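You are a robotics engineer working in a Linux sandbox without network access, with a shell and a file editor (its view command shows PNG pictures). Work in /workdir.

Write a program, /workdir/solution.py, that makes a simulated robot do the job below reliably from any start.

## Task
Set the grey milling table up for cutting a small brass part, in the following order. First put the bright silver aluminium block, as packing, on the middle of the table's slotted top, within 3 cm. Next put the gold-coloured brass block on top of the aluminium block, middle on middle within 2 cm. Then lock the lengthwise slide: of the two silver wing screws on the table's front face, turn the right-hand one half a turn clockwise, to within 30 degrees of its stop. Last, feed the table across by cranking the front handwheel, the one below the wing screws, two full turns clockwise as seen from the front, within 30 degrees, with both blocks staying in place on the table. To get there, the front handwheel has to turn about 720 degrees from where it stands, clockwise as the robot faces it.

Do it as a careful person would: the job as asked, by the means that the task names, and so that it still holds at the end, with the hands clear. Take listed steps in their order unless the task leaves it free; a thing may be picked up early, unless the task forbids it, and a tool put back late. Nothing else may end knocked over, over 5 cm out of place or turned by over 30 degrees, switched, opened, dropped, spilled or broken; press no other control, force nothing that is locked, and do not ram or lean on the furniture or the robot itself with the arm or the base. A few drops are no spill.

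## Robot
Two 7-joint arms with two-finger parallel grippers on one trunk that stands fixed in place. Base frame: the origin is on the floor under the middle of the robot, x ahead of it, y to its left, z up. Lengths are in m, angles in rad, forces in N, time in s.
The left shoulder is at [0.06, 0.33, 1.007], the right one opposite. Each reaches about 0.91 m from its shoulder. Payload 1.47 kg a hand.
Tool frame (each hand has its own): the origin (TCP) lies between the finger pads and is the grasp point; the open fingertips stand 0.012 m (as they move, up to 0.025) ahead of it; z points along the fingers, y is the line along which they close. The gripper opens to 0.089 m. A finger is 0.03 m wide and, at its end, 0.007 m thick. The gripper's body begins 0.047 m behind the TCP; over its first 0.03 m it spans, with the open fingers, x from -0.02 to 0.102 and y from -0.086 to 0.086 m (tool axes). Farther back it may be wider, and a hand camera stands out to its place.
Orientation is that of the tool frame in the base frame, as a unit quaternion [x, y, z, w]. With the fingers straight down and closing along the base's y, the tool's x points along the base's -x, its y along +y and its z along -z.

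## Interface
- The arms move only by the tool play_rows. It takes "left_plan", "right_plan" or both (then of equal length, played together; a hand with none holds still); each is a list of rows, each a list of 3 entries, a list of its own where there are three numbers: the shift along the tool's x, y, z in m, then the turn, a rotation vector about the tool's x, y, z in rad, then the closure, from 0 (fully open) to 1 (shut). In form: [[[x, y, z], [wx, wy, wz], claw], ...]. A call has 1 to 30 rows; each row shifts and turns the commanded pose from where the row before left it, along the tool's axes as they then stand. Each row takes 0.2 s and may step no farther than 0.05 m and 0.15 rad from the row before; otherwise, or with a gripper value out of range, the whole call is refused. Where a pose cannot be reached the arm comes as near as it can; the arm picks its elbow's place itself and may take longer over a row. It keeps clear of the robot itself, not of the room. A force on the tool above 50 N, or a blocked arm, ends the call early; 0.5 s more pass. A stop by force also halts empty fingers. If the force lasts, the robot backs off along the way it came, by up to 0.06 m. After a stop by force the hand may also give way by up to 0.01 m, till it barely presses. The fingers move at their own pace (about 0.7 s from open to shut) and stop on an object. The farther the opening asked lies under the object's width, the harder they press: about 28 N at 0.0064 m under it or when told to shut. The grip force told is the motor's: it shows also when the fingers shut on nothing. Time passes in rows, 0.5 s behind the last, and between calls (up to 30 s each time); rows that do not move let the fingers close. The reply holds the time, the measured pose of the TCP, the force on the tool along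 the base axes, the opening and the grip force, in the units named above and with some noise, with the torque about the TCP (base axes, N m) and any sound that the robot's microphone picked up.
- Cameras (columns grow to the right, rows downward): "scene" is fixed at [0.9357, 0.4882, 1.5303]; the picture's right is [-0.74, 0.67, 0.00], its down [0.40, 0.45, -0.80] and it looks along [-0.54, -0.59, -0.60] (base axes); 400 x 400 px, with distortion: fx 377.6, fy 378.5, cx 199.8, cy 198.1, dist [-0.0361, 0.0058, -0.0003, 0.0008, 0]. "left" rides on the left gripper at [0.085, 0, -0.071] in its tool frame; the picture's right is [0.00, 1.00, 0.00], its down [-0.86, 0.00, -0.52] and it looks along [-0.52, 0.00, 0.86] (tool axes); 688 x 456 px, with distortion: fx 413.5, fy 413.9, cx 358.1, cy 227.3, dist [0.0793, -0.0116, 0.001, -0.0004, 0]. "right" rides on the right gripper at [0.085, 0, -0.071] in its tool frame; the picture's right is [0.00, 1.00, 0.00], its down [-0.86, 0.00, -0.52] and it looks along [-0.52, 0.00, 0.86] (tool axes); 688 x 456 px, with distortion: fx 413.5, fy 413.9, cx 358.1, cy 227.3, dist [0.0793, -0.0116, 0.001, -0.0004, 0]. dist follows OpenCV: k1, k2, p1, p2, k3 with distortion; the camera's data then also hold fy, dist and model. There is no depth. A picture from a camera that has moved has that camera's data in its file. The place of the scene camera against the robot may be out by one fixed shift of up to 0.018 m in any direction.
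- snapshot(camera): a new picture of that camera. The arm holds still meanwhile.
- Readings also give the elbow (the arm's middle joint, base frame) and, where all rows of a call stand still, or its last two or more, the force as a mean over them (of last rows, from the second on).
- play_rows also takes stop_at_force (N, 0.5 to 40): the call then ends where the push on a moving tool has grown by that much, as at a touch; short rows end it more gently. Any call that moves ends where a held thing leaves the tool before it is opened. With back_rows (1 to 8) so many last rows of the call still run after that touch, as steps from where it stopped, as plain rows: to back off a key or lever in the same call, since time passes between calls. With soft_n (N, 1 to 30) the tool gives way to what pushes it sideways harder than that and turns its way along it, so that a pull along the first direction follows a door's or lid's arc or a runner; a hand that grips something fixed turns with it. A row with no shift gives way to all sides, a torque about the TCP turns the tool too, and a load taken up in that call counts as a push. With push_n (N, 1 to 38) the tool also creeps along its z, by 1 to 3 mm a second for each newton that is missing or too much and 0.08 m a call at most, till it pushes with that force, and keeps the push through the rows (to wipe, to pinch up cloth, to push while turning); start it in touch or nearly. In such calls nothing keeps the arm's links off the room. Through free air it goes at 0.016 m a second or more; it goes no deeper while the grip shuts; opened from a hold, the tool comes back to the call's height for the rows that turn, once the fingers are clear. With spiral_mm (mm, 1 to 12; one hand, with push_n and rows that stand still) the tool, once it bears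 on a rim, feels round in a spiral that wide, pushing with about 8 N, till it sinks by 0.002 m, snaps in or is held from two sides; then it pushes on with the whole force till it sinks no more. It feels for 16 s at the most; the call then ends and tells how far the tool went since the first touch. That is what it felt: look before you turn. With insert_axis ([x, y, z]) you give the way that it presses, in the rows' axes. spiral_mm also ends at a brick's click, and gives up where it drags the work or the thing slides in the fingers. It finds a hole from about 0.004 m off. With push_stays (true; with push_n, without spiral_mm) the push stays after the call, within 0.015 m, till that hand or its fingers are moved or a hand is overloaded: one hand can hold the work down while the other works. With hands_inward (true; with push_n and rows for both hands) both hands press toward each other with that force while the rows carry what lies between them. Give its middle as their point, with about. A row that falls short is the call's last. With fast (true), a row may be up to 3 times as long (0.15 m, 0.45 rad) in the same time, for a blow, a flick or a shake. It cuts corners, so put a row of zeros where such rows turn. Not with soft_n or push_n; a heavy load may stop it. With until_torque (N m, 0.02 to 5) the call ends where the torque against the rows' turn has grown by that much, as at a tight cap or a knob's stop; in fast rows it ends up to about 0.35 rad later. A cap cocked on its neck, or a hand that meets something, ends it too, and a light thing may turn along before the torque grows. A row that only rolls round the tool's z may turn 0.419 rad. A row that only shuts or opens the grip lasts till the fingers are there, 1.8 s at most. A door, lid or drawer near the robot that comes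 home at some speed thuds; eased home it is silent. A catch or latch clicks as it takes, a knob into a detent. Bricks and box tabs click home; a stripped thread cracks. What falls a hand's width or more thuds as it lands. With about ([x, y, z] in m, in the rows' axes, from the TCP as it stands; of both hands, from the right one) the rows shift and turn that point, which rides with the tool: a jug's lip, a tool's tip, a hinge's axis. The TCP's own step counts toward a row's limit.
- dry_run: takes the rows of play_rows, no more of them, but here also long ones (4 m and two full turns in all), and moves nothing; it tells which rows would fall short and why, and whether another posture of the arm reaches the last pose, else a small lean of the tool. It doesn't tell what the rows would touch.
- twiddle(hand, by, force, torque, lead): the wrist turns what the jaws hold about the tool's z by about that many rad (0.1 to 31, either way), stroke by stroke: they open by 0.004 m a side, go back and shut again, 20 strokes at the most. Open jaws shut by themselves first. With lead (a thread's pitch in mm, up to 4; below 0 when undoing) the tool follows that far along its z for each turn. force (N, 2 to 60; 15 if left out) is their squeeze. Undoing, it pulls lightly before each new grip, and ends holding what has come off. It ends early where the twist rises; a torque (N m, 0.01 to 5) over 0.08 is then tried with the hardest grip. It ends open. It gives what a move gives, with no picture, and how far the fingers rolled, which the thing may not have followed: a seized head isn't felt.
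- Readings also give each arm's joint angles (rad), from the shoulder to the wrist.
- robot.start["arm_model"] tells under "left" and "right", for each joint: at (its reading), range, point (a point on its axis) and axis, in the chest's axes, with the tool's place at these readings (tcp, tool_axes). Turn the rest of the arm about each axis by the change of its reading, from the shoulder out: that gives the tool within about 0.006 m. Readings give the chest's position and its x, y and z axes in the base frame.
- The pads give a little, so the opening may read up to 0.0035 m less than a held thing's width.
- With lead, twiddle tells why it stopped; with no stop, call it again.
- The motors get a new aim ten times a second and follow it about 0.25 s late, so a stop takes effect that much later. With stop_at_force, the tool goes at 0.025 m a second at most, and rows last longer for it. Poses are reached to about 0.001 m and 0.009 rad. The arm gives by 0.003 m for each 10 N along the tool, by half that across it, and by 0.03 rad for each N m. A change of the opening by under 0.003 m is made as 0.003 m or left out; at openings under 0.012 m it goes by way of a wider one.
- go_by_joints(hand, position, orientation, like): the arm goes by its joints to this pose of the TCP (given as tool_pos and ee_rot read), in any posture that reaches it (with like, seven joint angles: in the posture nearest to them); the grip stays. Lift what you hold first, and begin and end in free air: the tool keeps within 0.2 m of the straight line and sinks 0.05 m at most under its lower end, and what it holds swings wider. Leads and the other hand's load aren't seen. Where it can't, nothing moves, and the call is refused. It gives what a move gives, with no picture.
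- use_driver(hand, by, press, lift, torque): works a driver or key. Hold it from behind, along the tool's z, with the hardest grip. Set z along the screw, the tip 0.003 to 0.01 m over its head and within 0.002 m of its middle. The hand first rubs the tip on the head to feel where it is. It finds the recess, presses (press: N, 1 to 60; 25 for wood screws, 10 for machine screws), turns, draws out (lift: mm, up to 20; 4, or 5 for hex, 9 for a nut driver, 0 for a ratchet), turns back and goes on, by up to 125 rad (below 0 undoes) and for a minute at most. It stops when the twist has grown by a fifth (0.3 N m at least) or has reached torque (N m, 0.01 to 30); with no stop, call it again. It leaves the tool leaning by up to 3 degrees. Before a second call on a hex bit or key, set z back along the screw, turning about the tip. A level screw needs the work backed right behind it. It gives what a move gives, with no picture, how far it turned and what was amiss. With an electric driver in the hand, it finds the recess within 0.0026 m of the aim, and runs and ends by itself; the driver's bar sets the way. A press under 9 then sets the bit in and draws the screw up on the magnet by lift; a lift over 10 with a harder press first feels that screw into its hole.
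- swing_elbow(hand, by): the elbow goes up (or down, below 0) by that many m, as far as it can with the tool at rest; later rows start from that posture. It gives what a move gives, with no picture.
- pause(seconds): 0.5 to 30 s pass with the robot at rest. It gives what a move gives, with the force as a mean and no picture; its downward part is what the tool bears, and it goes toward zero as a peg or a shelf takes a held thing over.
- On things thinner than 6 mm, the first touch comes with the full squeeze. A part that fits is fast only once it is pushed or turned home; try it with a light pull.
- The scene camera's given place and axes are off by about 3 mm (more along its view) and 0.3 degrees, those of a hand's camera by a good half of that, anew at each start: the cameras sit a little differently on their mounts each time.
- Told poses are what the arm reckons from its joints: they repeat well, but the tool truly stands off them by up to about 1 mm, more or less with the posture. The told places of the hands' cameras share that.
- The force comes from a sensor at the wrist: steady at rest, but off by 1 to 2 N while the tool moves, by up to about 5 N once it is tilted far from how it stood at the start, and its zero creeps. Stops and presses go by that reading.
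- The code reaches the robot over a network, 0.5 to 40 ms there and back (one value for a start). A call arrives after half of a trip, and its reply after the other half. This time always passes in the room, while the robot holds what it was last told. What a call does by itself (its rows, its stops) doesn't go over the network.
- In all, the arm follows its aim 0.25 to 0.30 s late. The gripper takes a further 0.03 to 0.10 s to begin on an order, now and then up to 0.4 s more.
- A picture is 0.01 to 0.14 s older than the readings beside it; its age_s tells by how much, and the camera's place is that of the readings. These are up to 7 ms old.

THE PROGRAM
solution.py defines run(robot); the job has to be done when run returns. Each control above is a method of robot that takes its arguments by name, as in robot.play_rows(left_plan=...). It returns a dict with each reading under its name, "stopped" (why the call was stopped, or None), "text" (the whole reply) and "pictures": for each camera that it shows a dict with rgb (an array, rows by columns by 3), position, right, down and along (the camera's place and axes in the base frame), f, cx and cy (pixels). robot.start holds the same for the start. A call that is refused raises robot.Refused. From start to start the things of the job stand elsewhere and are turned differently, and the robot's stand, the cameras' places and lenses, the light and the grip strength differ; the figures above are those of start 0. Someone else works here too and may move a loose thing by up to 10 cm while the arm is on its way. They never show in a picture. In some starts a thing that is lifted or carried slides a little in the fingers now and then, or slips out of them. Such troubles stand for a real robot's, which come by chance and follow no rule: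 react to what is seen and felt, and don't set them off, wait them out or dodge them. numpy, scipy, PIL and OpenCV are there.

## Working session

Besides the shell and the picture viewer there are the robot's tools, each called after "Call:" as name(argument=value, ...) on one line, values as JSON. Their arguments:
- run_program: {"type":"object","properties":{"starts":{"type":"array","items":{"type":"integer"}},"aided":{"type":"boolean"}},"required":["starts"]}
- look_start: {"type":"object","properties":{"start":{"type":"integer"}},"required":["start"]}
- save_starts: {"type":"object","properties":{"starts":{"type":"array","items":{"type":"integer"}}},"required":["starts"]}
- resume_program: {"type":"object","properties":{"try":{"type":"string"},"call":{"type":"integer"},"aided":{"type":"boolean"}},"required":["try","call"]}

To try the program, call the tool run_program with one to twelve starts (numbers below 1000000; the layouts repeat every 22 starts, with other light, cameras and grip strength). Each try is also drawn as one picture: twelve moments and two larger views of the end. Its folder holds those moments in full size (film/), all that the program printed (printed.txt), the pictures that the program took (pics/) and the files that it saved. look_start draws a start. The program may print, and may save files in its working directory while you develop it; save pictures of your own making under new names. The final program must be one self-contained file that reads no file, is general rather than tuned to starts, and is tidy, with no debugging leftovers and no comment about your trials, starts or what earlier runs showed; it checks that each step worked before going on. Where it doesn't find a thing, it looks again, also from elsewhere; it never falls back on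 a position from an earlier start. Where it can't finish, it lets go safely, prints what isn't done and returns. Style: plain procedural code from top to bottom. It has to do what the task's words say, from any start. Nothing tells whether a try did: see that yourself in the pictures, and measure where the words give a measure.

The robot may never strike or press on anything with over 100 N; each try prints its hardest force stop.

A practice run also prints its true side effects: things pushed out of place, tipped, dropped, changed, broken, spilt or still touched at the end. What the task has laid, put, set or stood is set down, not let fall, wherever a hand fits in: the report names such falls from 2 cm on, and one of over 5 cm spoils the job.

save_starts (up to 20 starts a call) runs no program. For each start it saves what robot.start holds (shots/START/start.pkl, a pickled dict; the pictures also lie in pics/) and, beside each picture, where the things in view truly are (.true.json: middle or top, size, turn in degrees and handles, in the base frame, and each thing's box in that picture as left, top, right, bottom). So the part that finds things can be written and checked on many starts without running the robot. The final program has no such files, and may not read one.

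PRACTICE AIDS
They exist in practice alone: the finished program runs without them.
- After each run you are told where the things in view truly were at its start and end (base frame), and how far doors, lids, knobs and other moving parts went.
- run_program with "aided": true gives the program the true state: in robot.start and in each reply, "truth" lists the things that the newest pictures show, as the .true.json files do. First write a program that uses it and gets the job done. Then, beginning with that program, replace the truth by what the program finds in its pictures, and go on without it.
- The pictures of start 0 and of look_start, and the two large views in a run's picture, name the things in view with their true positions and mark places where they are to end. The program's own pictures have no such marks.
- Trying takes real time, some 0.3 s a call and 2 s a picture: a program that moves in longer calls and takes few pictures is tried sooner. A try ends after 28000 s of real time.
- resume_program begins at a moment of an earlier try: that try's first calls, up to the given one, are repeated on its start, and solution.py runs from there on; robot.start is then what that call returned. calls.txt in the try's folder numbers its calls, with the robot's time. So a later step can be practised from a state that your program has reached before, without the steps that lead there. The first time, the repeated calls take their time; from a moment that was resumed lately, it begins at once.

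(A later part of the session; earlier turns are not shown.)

Call:
run_program(starts=[2000,2001,2002,2003,2004,2005,2006,2007,2008,2009,2036,2041])

```text
start 2000: the program ran to its end; ended at 228 s after 143 calls; force stops 0; side effects: none; picture: runs/030_start2000/film.png
truly, at the start (base frame, m): aluminium block middle [0.551, -0.168, 0.895], turned -10.0 degrees; slotted table top top [0.715, 0.047, 1.012], turned -90.0 degrees; brass block middle [0.533, -0.067, 0.892], turned -90.0 degrees; right wing screw middle [0.614, 0.009, 0.981], turned to 0.0 degrees (shut 0.0, open 180.0); front handwheel middle [0.547, 0.061, 0.946], turned to -0.1 degrees (shut 0.0, open 360.0); front handwheel grip middle [0.504, 0.092, 0.934], turned to 0.0 degrees (shut 0.0, open 360.0); left wing screw middle [0.614, 0.1, 0.981], turned to 0.0 degrees (shut 0.0, open 180.0); steel bush middle [0.51, -0.26, 0.895], turned -90.0 degrees; end handwheel middle [0.714, -0.228, 0.989], turned to 0.0 degrees (shut 0.0, open 360.0); slotted table middle [0.715, 0.039, 0.995], slid to -0.0 (shut -0.095, open 0.115); long board middle [0.638, 0.004, 0.897], turned -90.0 degrees; saddle middle [0.714, 0.055, 0.966], slid to -0.0 (shut -0.025, open 0.075)
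truly, at the end (base frame, m): aluminium block middle [0.719, 0.046, 1.027], turned 30.0 degrees; slotted table top top [0.72, 0.047, 1.012], turned -90.0 degrees; brass block middle [0.719, 0.046, 1.055], turned -60.0 degrees; right wing screw middle [0.619, 0.009, 0.981], turned to 164.3 degrees (shut 0.0, open 180.0); front handwheel middle [0.547, 0.061, 0.946], turned to 720.1 degrees (shut 0.0, open 360.0); small engine muffler middle [0.515, -0.482, 0.903], turned -118.0 degrees; digital caliper middle [0.561, 0.403, 0.884], turned -156.0 degrees; steel bush middle [0.51, -0.26, 0.895], turned -90.0 degrees; flange nut middle [0.62, 0.348, 0.895], turned -70.0 degrees; long bolt's clamp plate middle [0.629, 0.351, 0.897], slid to 0.0329 (shut 0.0, open 0.076); long clamp bolt middle [0.627, 0.35, 0.896], turned -70.0 degrees
truly, parts that move: right wing screw turns from 0 (shut) to 180 (open) degrees: 0 at the start, 0 to 164.3 on the way, 164.3 at the end; front handwheel turns from 0 (shut) to 360 (open) degrees: -0.1 at the start, -0.2 to 720.1 on the way, 720.1 at the end; front handwheel grip turns from 0 (shut) to 360 (open) degrees: 0 at the start, -0.2 to 720.3 on the way, 720.3 at the end; left wing screw turns from 0 (shut) to 180 (open) degrees: 0 at the start, 0 to 0 on the way, 0 at the end; end handwheel turns from 0 (shut) to 360 (open) degrees: 0 at the start, 0 to 0.1 on the way, 0.1 at the end; slotted table slides from -95 (shut) to 115 (open) mm: -0 at the start, -0 to -0 on the way, -0 at the end; saddle slides from -25 (shut) to 75 (open) mm: -0 at the start, -0 to 6 on the way, 6 at the end; short bolt's clamp plate slides from 0 (shut) to 66 (open) mm: 11 at the start, 11 to 11 on the way, 11 at the end
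Blocks stacked: aluminium 2 mm off the table's middle, brass 0 mm off the aluminium's.
Right wing screw turned by 164 degrees.
Front wheel turned by 720 degrees.
Blocks stacked: aluminium 2 mm off the table's middle, brass 0 mm off the aluminium's.

start 2001: the program ran to its end; ended at 235 s after 144 calls; force stops 0; side effects: none; picture: runs/030_start2001/film.png
truly, at the start (base frame, m): aluminium block middle [0.536, -0.183, 0.895], turned -123.0 degrees; slotted table top top [0.715, -0.003, 1.012], turned -90.0 degrees; brass block middle [0.524, -0.108, 0.892], turned -90.0 degrees; right wing screw middle [0.613, -0.041, 0.981], turned to 0.0 degrees (shut 0.0, open 180.0); front handwheel middle [0.547, 0.011, 0.946], turned to -0.1 degrees (shut 0.0, open 360.0); front handwheel grip middle [0.504, 0.042, 0.934], turned to 0.0 degrees (shut 0.0, open 360.0); left wing screw middle [0.614, 0.05, 0.981], turned to 0.0 degrees (shut 0.0, open 180.0); steel bush middle [0.51, -0.31, 0.895], turned -90.0 degrees; nylon offcut middle [0.531, 0.342, 0.881], turned -65.0 degrees; slotted table middle [0.715, -0.011, 0.995], slid to -0.0 (shut -0.095, open 0.115); end handwheel middle [0.714, -0.278, 0.989], turned to 0.0 degrees (shut 0.0, open 360.0); flange nut middle [0.62, 0.298, 0.895], turned -70.0 degrees; long bolt's clamp plate middle [0.63, 0.301, 0.898], slid to 0.0315 (shut 0.0, open 0.076); digital caliper middle [0.561, 0.353, 0.884], turned -156.0 degrees; saddle middle [0.714, 0.005, 0.966], slid to -0.0 (shut -0.025, open 0.075); long clamp bolt middle [0.627, 0.3, 0.896], turned -70.0 degrees
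truly, at the end (base frame, m): aluminium block middle [0.721, -0.004, 1.027], turned -64.0 degrees; slotted table top top [0.721, -0.003, 1.012], turned -90.0 degrees; brass block middle [0.721, -0.004, 1.055], turned -63.0 degrees; right wing screw middle [0.619, -0.041, 0.981], turned to 164.3 degrees (shut 0.0, open 180.0); front handwheel middle [0.547, 0.011, 0.946], turned to 719.3 degrees (shut 0.0, open 360.0); small engine muffler middle [0.515, -0.532, 0.903], turned -118.0 degrees; flange nut middle [0.539, 0.4, 0.89], turned 77.0 degrees; short clamp bolt middle [0.543, 0.416, 0.891], turned 77.0 degrees; steel bush middle [0.51, -0.31, 0.895], turned -90.0 degrees; short bolt's clamp plate middle [0.56, 0.431, 0.892], slid to 0.011 (shut 0.0, open 0.066); digital caliper middle [0.561, 0.353, 0.884], turned -156.0 degrees; caliper slider middle [0.636, 0.375, 0.889], slid to 0.0 (shut 0.0, open 0.15); flange nut middle [0.62, 0.298, 0.895], turned -70.0 degrees; long bolt's clamp plate middle [0.628, 0.301, 0.897], slid to 0.0331 (shut 0.0, open 0.076); long clamp bolt middle [0.627, 0.3, 0.896], turned -70.0 degrees
truly, parts that move: right wing screw turns from 0 (shut) to 180 (open) degrees: 0 at the start, 0 to 164.3 on the way, 164.3 at the end; front handwheel turns from 0 (shut) to 360 (open) degrees: -0.1 at the start, -0.6 to 719.3 on the way, 719.3 at the end; front handwheel grip turns from 0 (shut) to 360 (open) degrees: 0 at the start, -1.2 to 718.5 on the way, 717.9 at the end; left wing screw turns from 0 (shut) to 180 (open) degrees: 0 at the start, 0 to 0 on the way, 0 at the end; slotted table slides from -95 (shut) to 115 (open) mm: -0 at the start, -0 to -0 on the way, -0 at the end; end handwheel turns from 0 (shut) to 360 (open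) degrees: 0 at the start, 0 to 0.1 on the way, 0.1 at the end; long bolt's clamp plate slides from 0 (shut) to 76 (open) mm: 31.5 at the start, 31.5 to 33.1 on the way, 33.1 at the end; saddle slides from -25 (shut) to 75 (open) mm: -0 at the start, -0 to 6 on the way, 6 at the end
Blocks stacked: aluminium 1 mm off the table's middle, brass 1 mm off the aluminium's.
Right wing screw turned by 165 degrees.
Front wheel turned by 719 degrees.
Blocks stacked: aluminium 1 mm off the table's middle, brass 2 mm off the aluminium's.

start 2002: the program ran to its end; ended at 227 s after 142 calls; force stops 0; side effects: none; picture: runs/030_start2002/film.png
truly, at the start (base frame, m): aluminium block middle [0.514, -0.139, 0.895], turned -71.0 degrees; slotted table top top [0.715, 0.047, 1.012], turned -90.0 degrees; brass block middle [0.491, -0.071, 0.892], turned -90.0 degrees; right wing screw middle [0.614, 0.009, 0.981], turned to 0.0 degrees (shut 0.0, open 180.0); front handwheel middle [0.547, 0.061, 0.946], turned to -0.1 degrees (shut 0.0, open 360.0); front handwheel grip middle [0.504, 0.092, 0.934], turned to 0.0 degrees (shut 0.0, open 360.0); left wing screw middle [0.614, 0.1, 0.981], turned to 0.0 degrees (shut 0.0, open 180.0); steel bush middle [0.51, -0.26, 0.895], turned -90.0 degrees; end handwheel middle [0.714, -0.228, 0.989], turned to 0.0 degrees (shut 0.0, open 360.0); long board middle [0.638, 0.004, 0.897], turned -90.0 degrees; slotted table middle [0.715, 0.039, 0.995], slid to -0.0 (shut -0.095, open 0.115)
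truly, at the end (base frame, m): aluminium block middle [0.72, 0.046, 1.027], turned -60.0 degrees; slotted table top top [0.72, 0.047, 1.012], turned -90.0 degrees; brass block middle [0.718, 0.047, 1.055], turned -60.0 degrees; right wing screw middle [0.619, 0.009, 0.981], turned to 164.4 degrees (shut 0.0, open 180.0); front handwheel middle [0.547, 0.061, 0.946], turned to 716.9 degrees (shut 0.0, open 360.0); small engine muffler middle [0.515, -0.482, 0.903], turned -118.0 degrees; flange nut middle [0.539, 0.45, 0.89], turned 77.0 degrees; short clamp bolt middle [0.543, 0.466, 0.891], turned 77.0 degrees; short bolt's clamp plate middle [0.56, 0.481, 0.892], slid to 0.011 (shut 0.0, open 0.066); digital caliper middle [0.561, 0.403, 0.884], turned -156.0 degrees; steel bush middle [0.51, -0.26, 0.895], turned -90.0 degrees; large brass washer middle [0.621, 0.544, 0.881], turned -90.0 degrees; small plastic bag middle [0.606, 0.591, 0.883]
truly, parts that move: right wing screw turns from 0 (shut) to 180 (open) degrees: 0 at the start, 0 to 164.4 on the way, 164.4 at the end; front handwheel turns from 0 (shut) to 360 (open) degrees: -0.1 at the start, -1.1 to 716.9 on the way, 716.9 at the end; front handwheel grip turns from 0 (shut) to 360 (open) degrees: 0 at the start, -2.8 to 714.8 on the way, 714.8 at the end; left wing screw turns from 0 (shut) to 180 (open) degrees: 0 at the start, 0 to 0 on the way, 0 at the end; end handwheel turns from 0 (shut) to 360 (open) degrees: 0 at the start, 0 to 0.1 on the way, 0.1 at the end; slotted table slides from -95 (shut) to 115 (open) mm: -0 at the start, -0 to -0 on the way, -0 at the end; short bolt's clamp plate slides from 0 (shut) to 66 (open) mm: 11 at the start, 11 to 11 on the way, 11 at the end; long bolt's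 clamp plate slides from 0 (shut) to 76 (open) mm: 31.5 at the start, 31.5 to 32.9 on the way, 32.9 at the end
Blocks stacked: aluminium 0 mm off the table's middle, brass 3 mm off the aluminium's.
Right wing screw turned by 165 degrees.
Front wheel turned by 716 degrees.
Blocks stacked: aluminium 0 mm off the table's middle, brass 3 mm off the aluminium's.

start 2003: the program ran to its end; ended at 232 s after 144 calls; force stops 0; side effects: none; picture: runs/030_start2003/film.png
truly, at the start (base frame, m): aluminium block middle [0.512, -0.165, 0.895], turned 113.0 degrees; slotted table top top [0.715, 0.047, 1.012], turned -90.0 degrees; brass block middle [0.494, -0.051, 0.892], turned -90.0 degrees; right wing screw middle [0.614, 0.009, 0.981], turned to 0.0 degrees (shut 0.0, open 180.0); front handwheel middle [0.547, 0.061, 0.946], turned to -0.1 degrees (shut 0.0, open 360.0); front handwheel grip middle [0.504, 0.092, 0.934], turned to 0.0 degrees (shut 0.0, open 360.0); left wing screw middle [0.614, 0.1, 0.981], turned to 0.0 degrees (shut 0.0, open 180.0); steel bush middle [0.51, -0.26, 0.895], turned -90.0 degrees; end handwheel middle [0.715, -0.228, 0.989], turned to 0.0 degrees (shut 0.0, open 360.0); long board middle [0.638, 0.004, 0.897], turned -90.0 degrees
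truly, at the end (base frame, m): aluminium block middle [0.722, 0.045, 1.027], turned 120.0 degrees; slotted table top top [0.72, 0.048, 1.012], turned -90.0 degrees; brass block middle [0.722, 0.044, 1.054], turned -60.0 degrees; right wing screw middle [0.619, 0.01, 0.981], turned to 165.7 degrees (shut 0.0, open 180.0); front handwheel middle [0.547, 0.062, 0.946], turned to 719.8 degrees (shut 0.0, open 360.0); small engine muffler middle [0.515, -0.482, 0.903], turned -118.0 degrees; flange nut middle [0.539, 0.45, 0.89], turned 77.0 degrees; short clamp bolt middle [0.542, 0.466, 0.891], turned 77.0 degrees; short bolt's clamp plate middle [0.56, 0.482, 0.892], slid to 0.011 (shut 0.0, open 0.066); digital caliper middle [0.561, 0.403, 0.884], turned -156.0 degrees; steel bush middle [0.51, -0.26, 0.895], turned -90.0 degrees; small plastic bag middle [0.606, 0.591, 0.883]
truly, parts that move: right wing screw turns from 0 (shut) to 180 (open) degrees: 0 at the start, 0 to 165.7 on the way, 165.7 at the end; front handwheel turns from 0 (shut) to 360 (open) degrees: -0.1 at the start, -0.2 to 719.8 on the way, 719.8 at the end; front handwheel grip turns from 0 (shut) to 360 (open) degrees: 0 at the start, 0 to 720.3 on the way, 720.3 at the end; left wing screw turns from 0 (shut) to 180 (open) degrees: 0 at the start, 0 to 0 on the way, 0 at the end; end handwheel turns from 0 (shut) to 360 (open) degrees: 0 at the start, 0 to 0.1 on the way, 0.1 at the end; short bolt's clamp plate slides from 0 (shut) to 66 (open) mm: 11 at the start, 11 to 11 on the way, 11 at the end; long bolt's clamp plate slides from 0 (shut) to 76 (open) mm: 31.5 at the start, 31.5 to 32.8 on the way, 32.8 at the end; caliper slider slides from 0 (shut) to 150 (open) mm: 0 at the start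, 0 to 0 on the way, 0 at the end
Blocks stacked: aluminium 3 mm off the table's middle, brass 2 mm off the aluminium's.
Right wing screw turned by 165 degrees.
Front wheel turned by 721 degrees.
Blocks stacked: aluminium 3 mm off the table's middle, brass 2 mm off the aluminium's.

start 2004: the program ran to its end; ended at 230 s after 145 calls; force stops 0; side effects: none; picture: runs/030_start2004/film.png
truly, at the start (base frame, m): aluminium block middle [0.498, -0.114, 0.895], turned 104.0 degrees; slotted table top top [0.715, 0.097, 1.012], turned -90.0 degrees; brass block middle [0.49, -0.004, 0.892], turned -90.0 degrees; right wing screw middle [0.614, 0.059, 0.981], turned to 0.0 degrees (shut 0.0, open 180.0); front handwheel middle [0.547, 0.111, 0.946], turned to -0.1 degrees (shut 0.0, open 360.0); front handwheel grip middle [0.504, 0.142, 0.934], turned to 0.0 degrees (shut 0.0, open 360.0); left wing screw middle [0.614, 0.15, 0.981], turned to 0.0 degrees (shut 0.0, open 180.0); slotted table middle [0.715, 0.089, 0.995], slid to -0.0 (shut -0.095, open 0.115); long board middle [0.638, 0.054, 0.897], turned -90.0 degrees; saddle middle [0.714, 0.105, 0.966], slid to -0.0 (shut -0.025, open 0.075); cross slide table middle [0.693, 0.105, 0.94], turned -90.0 degrees; steel bush middle [0.51, -0.21, 0.895], turned -90.0 degrees
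truly, at the end (base frame, m): aluminium block middle [0.721, 0.097, 1.027], turned 123.0 degrees; slotted table top top [0.721, 0.097, 1.012], turned -90.0 degrees; brass block middle [0.72, 0.098, 1.055], turned -57.0 degrees; right wing screw middle [0.62, 0.059, 0.981], turned to 165.0 degrees (shut 0.0, open 180.0); front handwheel middle [0.547, 0.111, 0.946], turned to 719.4 degrees (shut 0.0, open 360.0); small engine muffler middle [0.515, -0.432, 0.903], turned -118.0 degrees; digital caliper middle [0.561, 0.453, 0.884], turned -156.0 degrees; long clamp bolt middle [0.627, 0.4, 0.896], turned -70.0 degrees; front handwheel grip middle [0.504, 0.141, 0.934], turned to 719.5 degrees (shut 0.0, open 360.0); steel bush middle [0.51, -0.21, 0.895], turned -90.0 degrees; left wing screw middle [0.62, 0.15, 0.981], turned to 0.0 degrees (shut 0.0, open 180.0)
truly, parts that move: right wing screw turns from 0 (shut) to 180 (open) degrees: 0 at the start, 0 to 165 on the way, 165 at the end; front handwheel turns from 0 (shut) to 360 (open) degrees: -0.1 at the start, -0.2 to 719.4 on the way, 719.4 at the end; front handwheel grip turns from 0 (shut) to 360 (open) degrees: 0 at the start, -0.1 to 719.5 on the way, 719.5 at the end; left wing screw turns from 0 (shut) to 180 (open) degrees: 0 at the start, 0 to 0 on the way, 0 at the end; slotted table slides from -95 (shut) to 115 (open) mm: -0 at the start, -0 to -0 on the way, -0 at the end; saddle slides from -25 (shut) to 75 (open) mm: -0 at the start, -0 to 6 on the way, 6 at the end; short bolt's clamp plate slides from 0 (shut) to 66 (open) mm: 11 at the start, 11 to 11 on the way, 11 at the end; caliper zero key slides from 0 (shut) to 1 (open) mm: -0 at the start, -0 to -0 on the way, -0 at the end
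Blocks stacked: aluminium 1 mm off the table's middle, brass 2 mm off the aluminium's.
Right wing screw turned by 165 degrees.
Front wheel turned by 719 degrees.
Blocks stacked: aluminium 1 mm off the table's middle, brass 2 mm off the aluminium's.

start 2005: the program ran to its end; ended at 230 s after 143 calls; force stops 0; side effects: none; picture: runs/030_start2005/film.png
truly, at the start (base frame, m): aluminium block middle [0.51, -0.15, 0.895], turned -90.0 degrees; slotted table top top [0.715, 0.047, 1.012], turned -90.0 degrees; brass block middle [0.504, -0.046, 0.892], turned -90.0 degrees; right wing screw middle [0.614, 0.009, 0.981], turned to 0.0 degrees (shut 0.0, open 180.0); front handwheel middle [0.547, 0.061, 0.946], turned to -0.1 degrees (shut 0.0, open 360.0); front handwheel grip middle [0.504, 0.092, 0.934], turned to 0.0 degrees (shut 0.0, open 360.0); left wing screw middle [0.614, 0.1, 0.981], turned to 0.0 degrees (shut 0.0, open 180.0); steel bush middle [0.51, -0.26, 0.895], turned -90.0 degrees; slotted table middle [0.715, 0.039, 0.995], slid to -0.0 (shut -0.095, open 0.115); end handwheel middle [0.714, -0.228, 0.989], turned to 0.0 degrees (shut 0.0, open 360.0); nylon offcut middle [0.531, 0.392, 0.881], turned -65.0 degrees; long board middle [0.638, 0.004, 0.897], turned -90.0 degrees; saddle middle [0.714, 0.055, 0.966], slid to -0.0 (shut -0.025, open 0.075); cross slide table middle [0.693, 0.055, 0.94], turned -90.0 degrees; flange nut middle [0.62, 0.348, 0.895], turned -70.0 degrees; long bolt's clamp plate middle [0.63, 0.351, 0.898], slid to 0.0315 (shut 0.0, open 0.076)
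truly, at the end (base frame, m): aluminium block middle [0.72, 0.047, 1.027], turned -60.0 degrees; slotted table top top [0.72, 0.048, 1.012], turned -90.0 degrees; brass block middle [0.72, 0.047, 1.055], turned -60.0 degrees; right wing screw middle [0.619, 0.01, 0.981], turned to 164.4 degrees (shut 0.0, open 180.0); front handwheel middle [0.547, 0.062, 0.946], turned to 722.1 degrees (shut 0.0, open 360.0); small engine muffler middle [0.515, -0.482, 0.903], turned -118.0 degrees; digital caliper middle [0.561, 0.403, 0.884], turned -156.0 degrees; steel bush middle [0.51, -0.26, 0.895], turned -90.0 degrees; flange nut middle [0.62, 0.348, 0.895], turned -70.0 degrees; long bolt's clamp plate middle [0.629, 0.351, 0.897], slid to 0.0327 (shut 0.0, open 0.076); long clamp bolt middle [0.627, 0.35, 0.896], turned -70.0 degrees
truly, parts that move: right wing screw turns from 0 (shut) to 180 (open) degrees: 0 at the start, 0 to 164.4 on the way, 164.4 at the end; front handwheel turns from 0 (shut) to 360 (open) degrees: -0.1 at the start, -0.2 to 722.1 on the way, 722.1 at the end; front handwheel grip turns from 0 (shut) to 360 (open) degrees: 0 at the start, 0 to 724.8 on the way, 724.8 at the end; left wing screw turns from 0 (shut) to 180 (open) degrees: 0 at the start, 0 to 0 on the way, 0 at the end; slotted table slides from -95 (shut) to 115 (open) mm: -0 at the start, -0 to -0 on the way, -0 at the end; end handwheel turns from 0 (shut) to 360 (open) degrees: 0 at the start, 0 to 0.1 on the way, 0.1 at the end; saddle slides from -25 (shut) to 75 (open) mm: -0 at the start, -0 to 6 on the way, 6 at the end; long bolt's clamp plate slides from 0 (shut) to 76 (open) mm: 31.5 at the start, 31.5 to 32.7 on the way, 32.7 at the end
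Blocks stacked: aluminium 1 mm off the table's middle, brass 2 mm off the aluminium's.
Right wing screw turned by 165 degrees.
Front wheel turned by 722 degrees.
Blocks stacked: aluminium 0 mm off the table's middle, brass 0 mm off the aluminium's.

start 2006: the program ran to its end; ended at 234 s after 145 calls; force stops 0; side effects: none; picture: runs/030_start2006/film.png
truly, at the start (base frame, m): aluminium block middle [0.51, -0.2, 0.895], turned -90.0 degrees; slotted table top top [0.715, -0.003, 1.012], turned -90.0 degrees; brass block middle [0.493, -0.115, 0.892], turned -90.0 degrees; right wing screw middle [0.613, -0.041, 0.981], turned to 0.0 degrees (shut 0.0, open 180.0); front handwheel middle [0.547, 0.011, 0.946], turned to -0.1 degrees (shut 0.0, open 360.0); front handwheel grip middle [0.504, 0.042, 0.934], turned to 0.0 degrees (shut 0.0, open 360.0); left wing screw middle [0.614, 0.05, 0.981], turned to 0.0 degrees (shut 0.0, open 180.0); slotted table middle [0.715, -0.011, 0.995], slid to -0.0 (shut -0.095, open 0.115); steel bush middle [0.51, -0.31, 0.895], turned -90.0 degrees; nylon offcut middle [0.531, 0.342, 0.881], turned -65.0 degrees; saddle middle [0.714, 0.005, 0.966], slid to -0.0 (shut -0.025, open 0.075)
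truly, at the end (base frame, m): aluminium block middle [0.721, -0.001, 1.027], turned -63.0 degrees; slotted table top top [0.721, -0.003, 1.012], turned -90.0 degrees; brass block middle [0.721, 0.002, 1.055], turned -63.0 degrees; right wing screw middle [0.62, -0.041, 0.981], turned to 164.9 degrees (shut 0.0, open 180.0); front handwheel middle [0.547, 0.011, 0.946], turned to 718.1 degrees (shut 0.0, open 360.0); small engine muffler middle [0.515, -0.532, 0.903], turned -118.0 degrees; flange nut middle [0.539, 0.4, 0.89], turned 77.0 degrees; short clamp bolt middle [0.543, 0.416, 0.891], turned 77.0 degrees; short bolt's clamp plate middle [0.56, 0.431, 0.892], slid to 0.011 (shut 0.0, open 0.066); steel bush middle [0.51, -0.31, 0.895], turned -90.0 degrees; digital caliper middle [0.561, 0.353, 0.884], turned -156.0 degrees; caliper slider middle [0.636, 0.375, 0.889], slid to 0.0 (shut 0.0, open 0.15); long bolt's clamp plate middle [0.628, 0.301, 0.897], slid to 0.0332 (shut 0.0, open 0.076); long clamp bolt middle [0.627, 0.3, 0.896], turned -71.0 degrees
truly, parts that move: right wing screw turns from 0 (shut) to 180 (open) degrees: 0 at the start, 0 to 164.9 on the way, 164.9 at the end; front handwheel turns from 0 (shut) to 360 (open) degrees: -0.1 at the start, -1.6 to 718.1 on the way, 718.1 at the end; front handwheel grip turns from 0 (shut) to 360 (open) degrees: 0 at the start, -4 to 715 on the way, 714.8 at the end; left wing screw turns from 0 (shut) to 180 (open) degrees: 0 at the start, 0 to 0 on the way, 0 at the end; slotted table slides from -95 (shut) to 115 (open) mm: -0 at the start, -0 to -0 on the way, -0 at the end; saddle slides from -25 (shut) to 75 (open) mm: -0 at the start, -0 to 6 on the way, 6 at the end; short bolt's clamp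 plate slides from 0 (shut) to 66 (open) mm: 11 at the start, 11 to 11 on the way, 11 at the end; caliper slider slides from 0 (shut) to 150 (open) mm: 0 at the start, 0 to 0 on the way, 0 at the end
Blocks stacked: aluminium 3 mm off the table's middle, brass 2 mm off the aluminium's.
Right wing screw turned by 165 degrees.
Front wheel turned by 716 degrees.
Blocks stacked: aluminium 3 mm off the table's middle, brass 2 mm off the aluminium's.

start 2007: the program ran to its end; ended at 228 s after 144 calls; force stops 0; side effects: none; picture: runs/030_start2007/film.png
truly, at the start (base frame, m): aluminium block middle [0.56, -0.15, 0.895], turned -90.0 degrees; slotted table top top [0.765, 0.047, 1.012], turned -90.0 degrees; brass block middle [0.577, -0.04, 0.892], turned -90.0 degrees; right wing screw middle [0.664, 0.009, 0.981], turned to 0.0 degrees (shut 0.0, open 180.0); front handwheel middle [0.597, 0.061, 0.946], turned to -0.1 degrees (shut 0.0, open 360.0); front handwheel grip middle [0.554, 0.092, 0.934], turned to 0.0 degrees (shut 0.0, open 360.0)
truly, at the end (base frame, m): aluminium block middle [0.77, 0.048, 1.027], turned -62.0 degrees; slotted table top top [0.771, 0.047, 1.012], turned -90.0 degrees; brass block middle [0.774, 0.051, 1.054], turned -62.0 degrees; right wing screw middle [0.669, 0.01, 0.981], turned to 164.5 degrees (shut 0.0, open 180.0); front handwheel middle [0.597, 0.062, 0.946], turned to 720.2 degrees (shut 0.0, open 360.0); small engine muffler middle [0.565, -0.482, 0.903], turned -118.0 degrees; steel bush middle [0.56, -0.26, 0.895], turned -90.0 degrees; digital caliper middle [0.611, 0.403, 0.884], turned -156.0 degrees
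truly, parts that move: right wing screw turns from 0 (shut) to 180 (open) degrees: 0 at the start, 0 to 164.5 on the way, 164.5 at the end; front handwheel turns from 0 (shut) to 360 (open) degrees: -0.1 at the start, -0.2 to 720.2 on the way, 720.2 at the end; front handwheel grip turns from 0 (shut) to 360 (open) degrees: 0 at the start, 0 to 721.1 on the way, 721.1 at the end; short bolt's clamp plate slides from 0 (shut) to 66 (open) mm: 11 at the start, 11 to 11 on the way, 11 at the end; left wing screw turns from 0 (shut) to 180 (open) degrees: 0 at the start, 0 to 0 on the way, 0 at the end; end handwheel turns from 0 (shut) to 360 (open) degrees: 0 at the start, 0 to 0.1 on the way, 0.1 at the end; slotted table slides from -95 (shut) to 115 (open) mm: -0 at the start, -0 to -0 on the way, -0 at the end; saddle slides from -25 (shut) to 75 (open) mm: -0 at the start, -0 to 6 on the way, 6 at the end
Blocks stacked: aluminium 1 mm off the table's middle, brass 4 mm off the aluminium's.
Right wing screw turned by 165 degrees.
Front wheel turned by 720 degrees.
Blocks stacked: aluminium 1 mm off the table's middle, brass 4 mm off the aluminium's.

start 2008: the program ran to its end; ended at 235 s after 146 calls; force stops 0; side effects: none; picture: runs/030_start2008/film.png
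truly, at the start (base frame, m): aluminium block middle [0.529, -0.206, 0.895], turned -162.0 degrees; slotted table top top [0.715, -0.003, 1.012], turned -90.0 degrees; brass block middle [0.51, -0.11, 0.892], turned -90.0 degrees; right wing screw middle [0.613, -0.041, 0.981], turned to 0.0 degrees (shut 0.0, open 180.0); front handwheel middle [0.547, 0.011, 0.946], turned to -0.1 degrees (shut 0.0, open 360.0); front handwheel grip middle [0.504, 0.042, 0.934], turned to 0.0 degrees (shut 0.0, open 360.0); left wing screw middle [0.614, 0.05, 0.981], turned to 0.0 degrees (shut 0.0, open 180.0); steel bush middle [0.51, -0.31, 0.895], turned -90.0 degrees; nylon offcut middle [0.531, 0.342, 0.881], turned -65.0 degrees; end handwheel middle [0.714, -0.278, 0.989], turned to 0.0 degrees (shut 0.0, open 360.0); flange nut middle [0.62, 0.298, 0.895], turned -70.0 degrees; slotted table middle [0.715, -0.011, 0.995], slid to -0.0 (shut -0.095, open 0.115); long bolt's clamp plate middle [0.63, 0.301, 0.898], slid to 0.0315 (shut 0.0, open 0.076); digital caliper middle [0.561, 0.353, 0.884], turned -156.0 degrees
truly, at the end (base frame, m): aluminium block middle [0.72, -0.002, 1.027], turned -153.0 degrees; slotted table top top [0.72, -0.003, 1.012], turned -90.0 degrees; brass block middle [0.721, -0.001, 1.054], turned -63.0 degrees; right wing screw middle [0.619, -0.041, 0.981], turned to 164.8 degrees (shut 0.0, open 180.0); front handwheel middle [0.547, 0.011, 0.946], turned to 718.3 degrees (shut 0.0, open 360.0); small engine muffler middle [0.515, -0.532, 0.903], turned -118.0 degrees; short clamp bolt middle [0.543, 0.416, 0.891], turned 77.0 degrees; steel bush middle [0.51, -0.31, 0.895], turned -90.0 degrees; digital caliper middle [0.561, 0.353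, 0.884], turned -156.0 degrees; flange nut middle [0.62, 0.298, 0.895], turned -70.0 degrees; long bolt's clamp plate middle [0.629, 0.301, 0.897], slid to 0.033 (shut 0.0, open 0.076); long clamp bolt middle [0.627, 0.3, 0.896], turned -70.0 degrees
truly, parts that move: right wing screw turns from 0 (shut) to 180 (open) degrees: 0 at the start, 0 to 164.8 on the way, 164.8 at the end; front handwheel turns from 0 (shut) to 360 (open) degrees: -0.1 at the start, -0.2 to 718.3 on the way, 718.3 at the end; front handwheel grip turns from 0 (shut) to 360 (open) degrees: 0 at the start, -0.2 to 718 on the way, 718 at the end; left wing screw turns from 0 (shut) to 180 (open) degrees: 0 at the start, 0 to 0 on the way, 0 at the end; end handwheel turns from 0 (shut) to 360 (open) degrees: 0 at the start, 0 to 0.1 on the way, 0.1 at the end; slotted table slides from -95 (shut) to 115 (open) mm: -0 at the start, -0 to -0 on the way, -0 at the end; long bolt's clamp plate slides from 0 (shut) to 76 (open) mm: 31.5 at the start, 31.5 to 33 on the way, 33 at the end; short bolt's clamp plate slides from 0 (shut) to 66 (open) mm: 11 at the start, 11 to 11 on the way, 11 at the end
Blocks stacked: aluminium 2 mm off the table's middle, brass 2 mm off the aluminium's.
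Right wing screw turned by 164 degrees.
Front wheel turned by 718 degrees.
Blocks stacked: aluminium 2 mm off the table's middle, brass 1 mm off the aluminium's.

start 2009: the program ran to its end; ended at 225 s after 145 calls; force stops 0; side effects: none; picture: runs/030_start2009/film.png
truly, at the start (base frame, m): aluminium block middle [0.504, -0.087, 0.895], turned -101.0 degrees; slotted table top top [0.715, 0.097, 1.012], turned -90.0 degrees; brass block middle [0.524, -0.015, 0.892], turned -90.0 degrees; right wing screw middle [0.614, 0.059, 0.981], turned to 0.0 degrees (shut 0.0, open 180.0); front handwheel middle [0.547, 0.111, 0.946], turned to -0.1 degrees (shut 0.0, open 360.0); front handwheel grip middle [0.504, 0.142, 0.934], turned to 0.0 degrees (shut 0.0, open 360.0); left wing screw middle [0.614, 0.15, 0.981], turned to 0.0 degrees (shut 0.0, open 180.0); steel bush middle [0.51, -0.21, 0.895], turned -90.0 degrees; slotted table middle [0.715, 0.089, 0.995], slid to -0.0 (shut -0.095, open 0.115)
truly, at the end (base frame, m): aluminium block middle [0.722, 0.095, 1.027], turned -57.0 degrees; slotted table top top [0.72, 0.097, 1.012], turned -90.0 degrees; brass block middle [0.721, 0.096, 1.054], turned -57.0 degrees; right wing screw middle [0.619, 0.06, 0.981], turned to 165.4 degrees (shut 0.0, open 180.0); front handwheel middle [0.547, 0.112, 0.946], turned to 718.7 degrees (shut 0.0, open 360.0); small engine muffler middle [0.515, -0.432, 0.903], turned -118.0 degrees; flange nut middle [0.539, 0.5, 0.89], turned 77.0 degrees; short clamp bolt middle [0.543, 0.516, 0.891], turned 77.0 degrees; digital caliper middle [0.561, 0.453, 0.884], turned -156.0 degrees; short bolt's clamp plate middle [0.56, 0.531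, 0.892], slid to 0.011 (shut 0.0, open 0.066); front handwheel grip middle [0.504, 0.142, 0.933], turned to 717.7 degrees (shut 0.0, open 360.0); steel bush middle [0.51, -0.21, 0.895], turned -90.0 degrees; left wing screw middle [0.619, 0.15, 0.981], turned to 0.0 degrees (shut 0.0, open 180.0)
truly, parts that move: right wing screw turns from 0 (shut) to 180 (open) degrees: 0 at the start, 0 to 165.4 on the way, 165.4 at the end; front handwheel turns from 0 (shut) to 360 (open) degrees: -0.1 at the start, -0.2 to 718.7 on the way, 718.7 at the end; front handwheel grip turns from 0 (shut) to 360 (open) degrees: 0 at the start, 0 to 717.7 on the way, 717.7 at the end; left wing screw turns from 0 (shut) to 180 (open) degrees: 0 at the start, 0 to 0 on the way, 0 at the end; slotted table slides from -95 (shut) to 115 (open) mm: -0 at the start, -0 to -0 on the way, -0 at the end; short bolt's clamp plate slides from 0 (shut) to 66 (open) mm: 11 at the start, 11 to 11 on the way, 11 at the end; caliper slider slides from 0 (shut) to 150 (open) mm: 0 at the start, 0 to 0 on the way, 0 at the end; end handwheel turns from 0 (shut) to 360 (open) degrees: 0 at the start, 0 to 0.1 on the way, 0.1 at the end
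Blocks stacked: aluminium 2 mm off the table's middle, brass 0 mm off the aluminium's.
Right wing screw turned by 165 degrees.
Front wheel turned by 720 degrees.
Blocks stacked: aluminium 2 mm off the table's middle, brass 1 mm off the aluminium's.

start 2036: the program ran to its end; ended at 233 s after 146 calls; force stops 0; side effects: none; picture: runs/030_start2036/film.png
truly, at the start (base frame, m): aluminium block middle [0.592, -0.17, 0.895], turned -114.0 degrees; slotted table top top [0.765, 0.047, 1.012], turned -90.0 degrees; brass block middle [0.579, -0.046, 0.892], turned -90.0 degrees; right wing screw middle [0.664, 0.009, 0.981], turned to 0.0 degrees (shut 0.0, open 180.0); front handwheel middle [0.597, 0.061, 0.946], turned to -0.1 degrees (shut 0.0, open 360.0); front handwheel grip middle [0.554, 0.092, 0.934], turned to 0.0 degrees (shut 0.0, open 360.0); left wing screw middle [0.664, 0.1, 0.981], turned to 0.0 degrees (shut 0.0, open 180.0); nylon offcut middle [0.581, 0.392, 0.881], turned -65.0 degrees
truly, at the end (base frame, m): aluminium block middle [0.767, 0.047, 1.027], turned -62.0 degrees; slotted table top top [0.77, 0.048, 1.012], turned -90.0 degrees; brass block middle [0.766, 0.048, 1.055], turned -152.0 degrees; right wing screw middle [0.669, 0.01, 0.981], turned to 164.6 degrees (shut 0.0, open 180.0); front handwheel middle [0.597, 0.062, 0.946], turned to 721.7 degrees (shut 0.0, open 360.0); small engine muffler middle [0.565, -0.482, 0.903], turned -118.0 degrees; flange nut middle [0.589, 0.45, 0.89], turned 77.0 degrees; short clamp bolt middle [0.593, 0.466, 0.891], turned 77.0 degrees; short bolt's clamp plate middle [0.61, 0.481, 0.892], slid to 0.011 (shut 0.0, open 0.066); steel bush middle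 [0.56, -0.26, 0.895], turned -90.0 degrees; digital caliper middle [0.611, 0.403, 0.884], turned -156.0 degrees
truly, parts that move: right wing screw turns from 0 (shut) to 180 (open) degrees: 0 at the start, 0 to 164.6 on the way, 164.6 at the end; front handwheel turns from 0 (shut) to 360 (open) degrees: -0.1 at the start, -0.2 to 721.7 on the way, 721.7 at the end; front handwheel grip turns from 0 (shut) to 360 (open) degrees: 0 at the start, 0 to 726 on the way, 726 at the end; left wing screw turns from 0 (shut) to 180 (open) degrees: 0 at the start, 0 to 0 on the way, 0 at the end; short bolt's clamp plate slides from 0 (shut) to 66 (open) mm: 11 at the start, 11 to 11 on the way, 11 at the end; end handwheel turns from 0 (shut) to 360 (open) degrees: 0 at the start, 0 to 0.1 on the way, 0.1 at the end; slotted table slides from -95 (shut) to 115 (open) mm: -0 at the start, -0 to -0 on the way, -0 at the end; saddle slides from -25 (shut) to 75 (open) mm: -0 at the start, -0 to 6 on the way, 6 at the end
Blocks stacked: aluminium 3 mm off the table's middle, brass 1 mm off the aluminium's.
Right wing screw turned by 165 degrees.
Front wheel turned by 722 degrees.
Blocks stacked: aluminium 3 mm off the table's middle, brass 1 mm off the aluminium's.

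start 2041: the program ran to its end; ended at 238 s after 143 calls; force stops 0; side effects: none; picture: runs/030_start2041/film.png
truly, at the start (base frame, m): aluminium block middle [0.551, -0.098, 0.895], turned -60.0 degrees; slotted table top top [0.765, 0.097, 1.012], turned -90.0 degrees; brass block middle [0.554, -0.021, 0.892], turned -90.0 degrees; right wing screw middle [0.664, 0.059, 0.981], turned to 0.0 degrees (shut 0.0, open 180.0); front handwheel middle [0.597, 0.111, 0.946], turned to -0.1 degrees (shut 0.0, open 360.0); front handwheel grip middle [0.554, 0.142, 0.934], turned to 0.0 degrees (shut 0.0, open 360.0); steel bush middle [0.56, -0.21, 0.895], turned -90.0 degrees; left wing screw middle [0.664, 0.15, 0.981], turned to 0.0 degrees (shut 0.0, open 180.0); end handwheel middle [0.765, -0.178, 0.989], turned to 0.0 degrees (shut 0.0, open 360.0); long board middle [0.688, 0.054, 0.897], turned -90.0 degrees
truly, at the end (base frame, m): aluminium block middle [0.772, 0.096, 1.027], turned -59.0 degrees; slotted table top top [0.771, 0.098, 1.012], turned -90.0 degrees; brass block middle [0.773, 0.095, 1.054], turned -59.0 degrees; right wing screw middle [0.669, 0.06, 0.981], turned to 164.7 degrees (shut 0.0, open 180.0); front handwheel middle [0.597, 0.112, 0.946], turned to 720.7 degrees (shut 0.0, open 360.0); small engine muffler middle [0.565, -0.432, 0.903], turned -118.0 degrees; flange nut middle [0.589, 0.5, 0.89], turned 77.0 degrees; short clamp bolt middle [0.592, 0.516, 0.891], turned 77.0 degrees; short bolt's clamp plate middle [0.61, 0.532, 0.892], slid to 0.011 (shut 0.0, open 0.066); digital caliper middle [0.611, 0.453, 0.884], turned -156.0 degrees; front handwheel grip middle [0.554, 0.142, 0.934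], turned to 720.4 degrees (shut 0.0, open 360.0); steel bush middle [0.56, -0.21, 0.895], turned -90.0 degrees
truly, parts that move: right wing screw turns from 0 (shut) to 180 (open) degrees: 0 at the start, 0 to 164.7 on the way, 164.7 at the end; front handwheel turns from 0 (shut) to 360 (open) degrees: -0.1 at the start, -0.2 to 720.7 on the way, 720.7 at the end; front handwheel grip turns from 0 (shut) to 360 (open) degrees: 0 at the start, 0 to 720.4 on the way, 720.4 at the end; left wing screw turns from 0 (shut) to 180 (open) degrees: 0 at the start, 0 to 0 on the way, 0 at the end; end handwheel turns from 0 (shut) to 360 (open) degrees: 0 at the start, 0 to 0.1 on the way, 0.1 at the end; short bolt's clamp plate slides from 0 (shut) to 66 (open) mm: 11 at the start, 11 to 11 on the way, 11 at the end; slotted table slides from -95 (shut) to 115 (open) mm: -0 at the start, -0 to -0 on the way, -0 at the end; saddle slides from -25 (shut) to 75 (open) mm: -0 at the start, -0 to 6 on the way, 6 at the end
Blocks stacked: aluminium 2 mm off the table's middle, brass 1 mm off the aluminium's.
Right wing screw turned by 165 degrees.
Front wheel turned by 721 degrees.
Blocks stacked: aluminium 2 mm off the table's middle, brass 1 mm off the aluminium's.
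```

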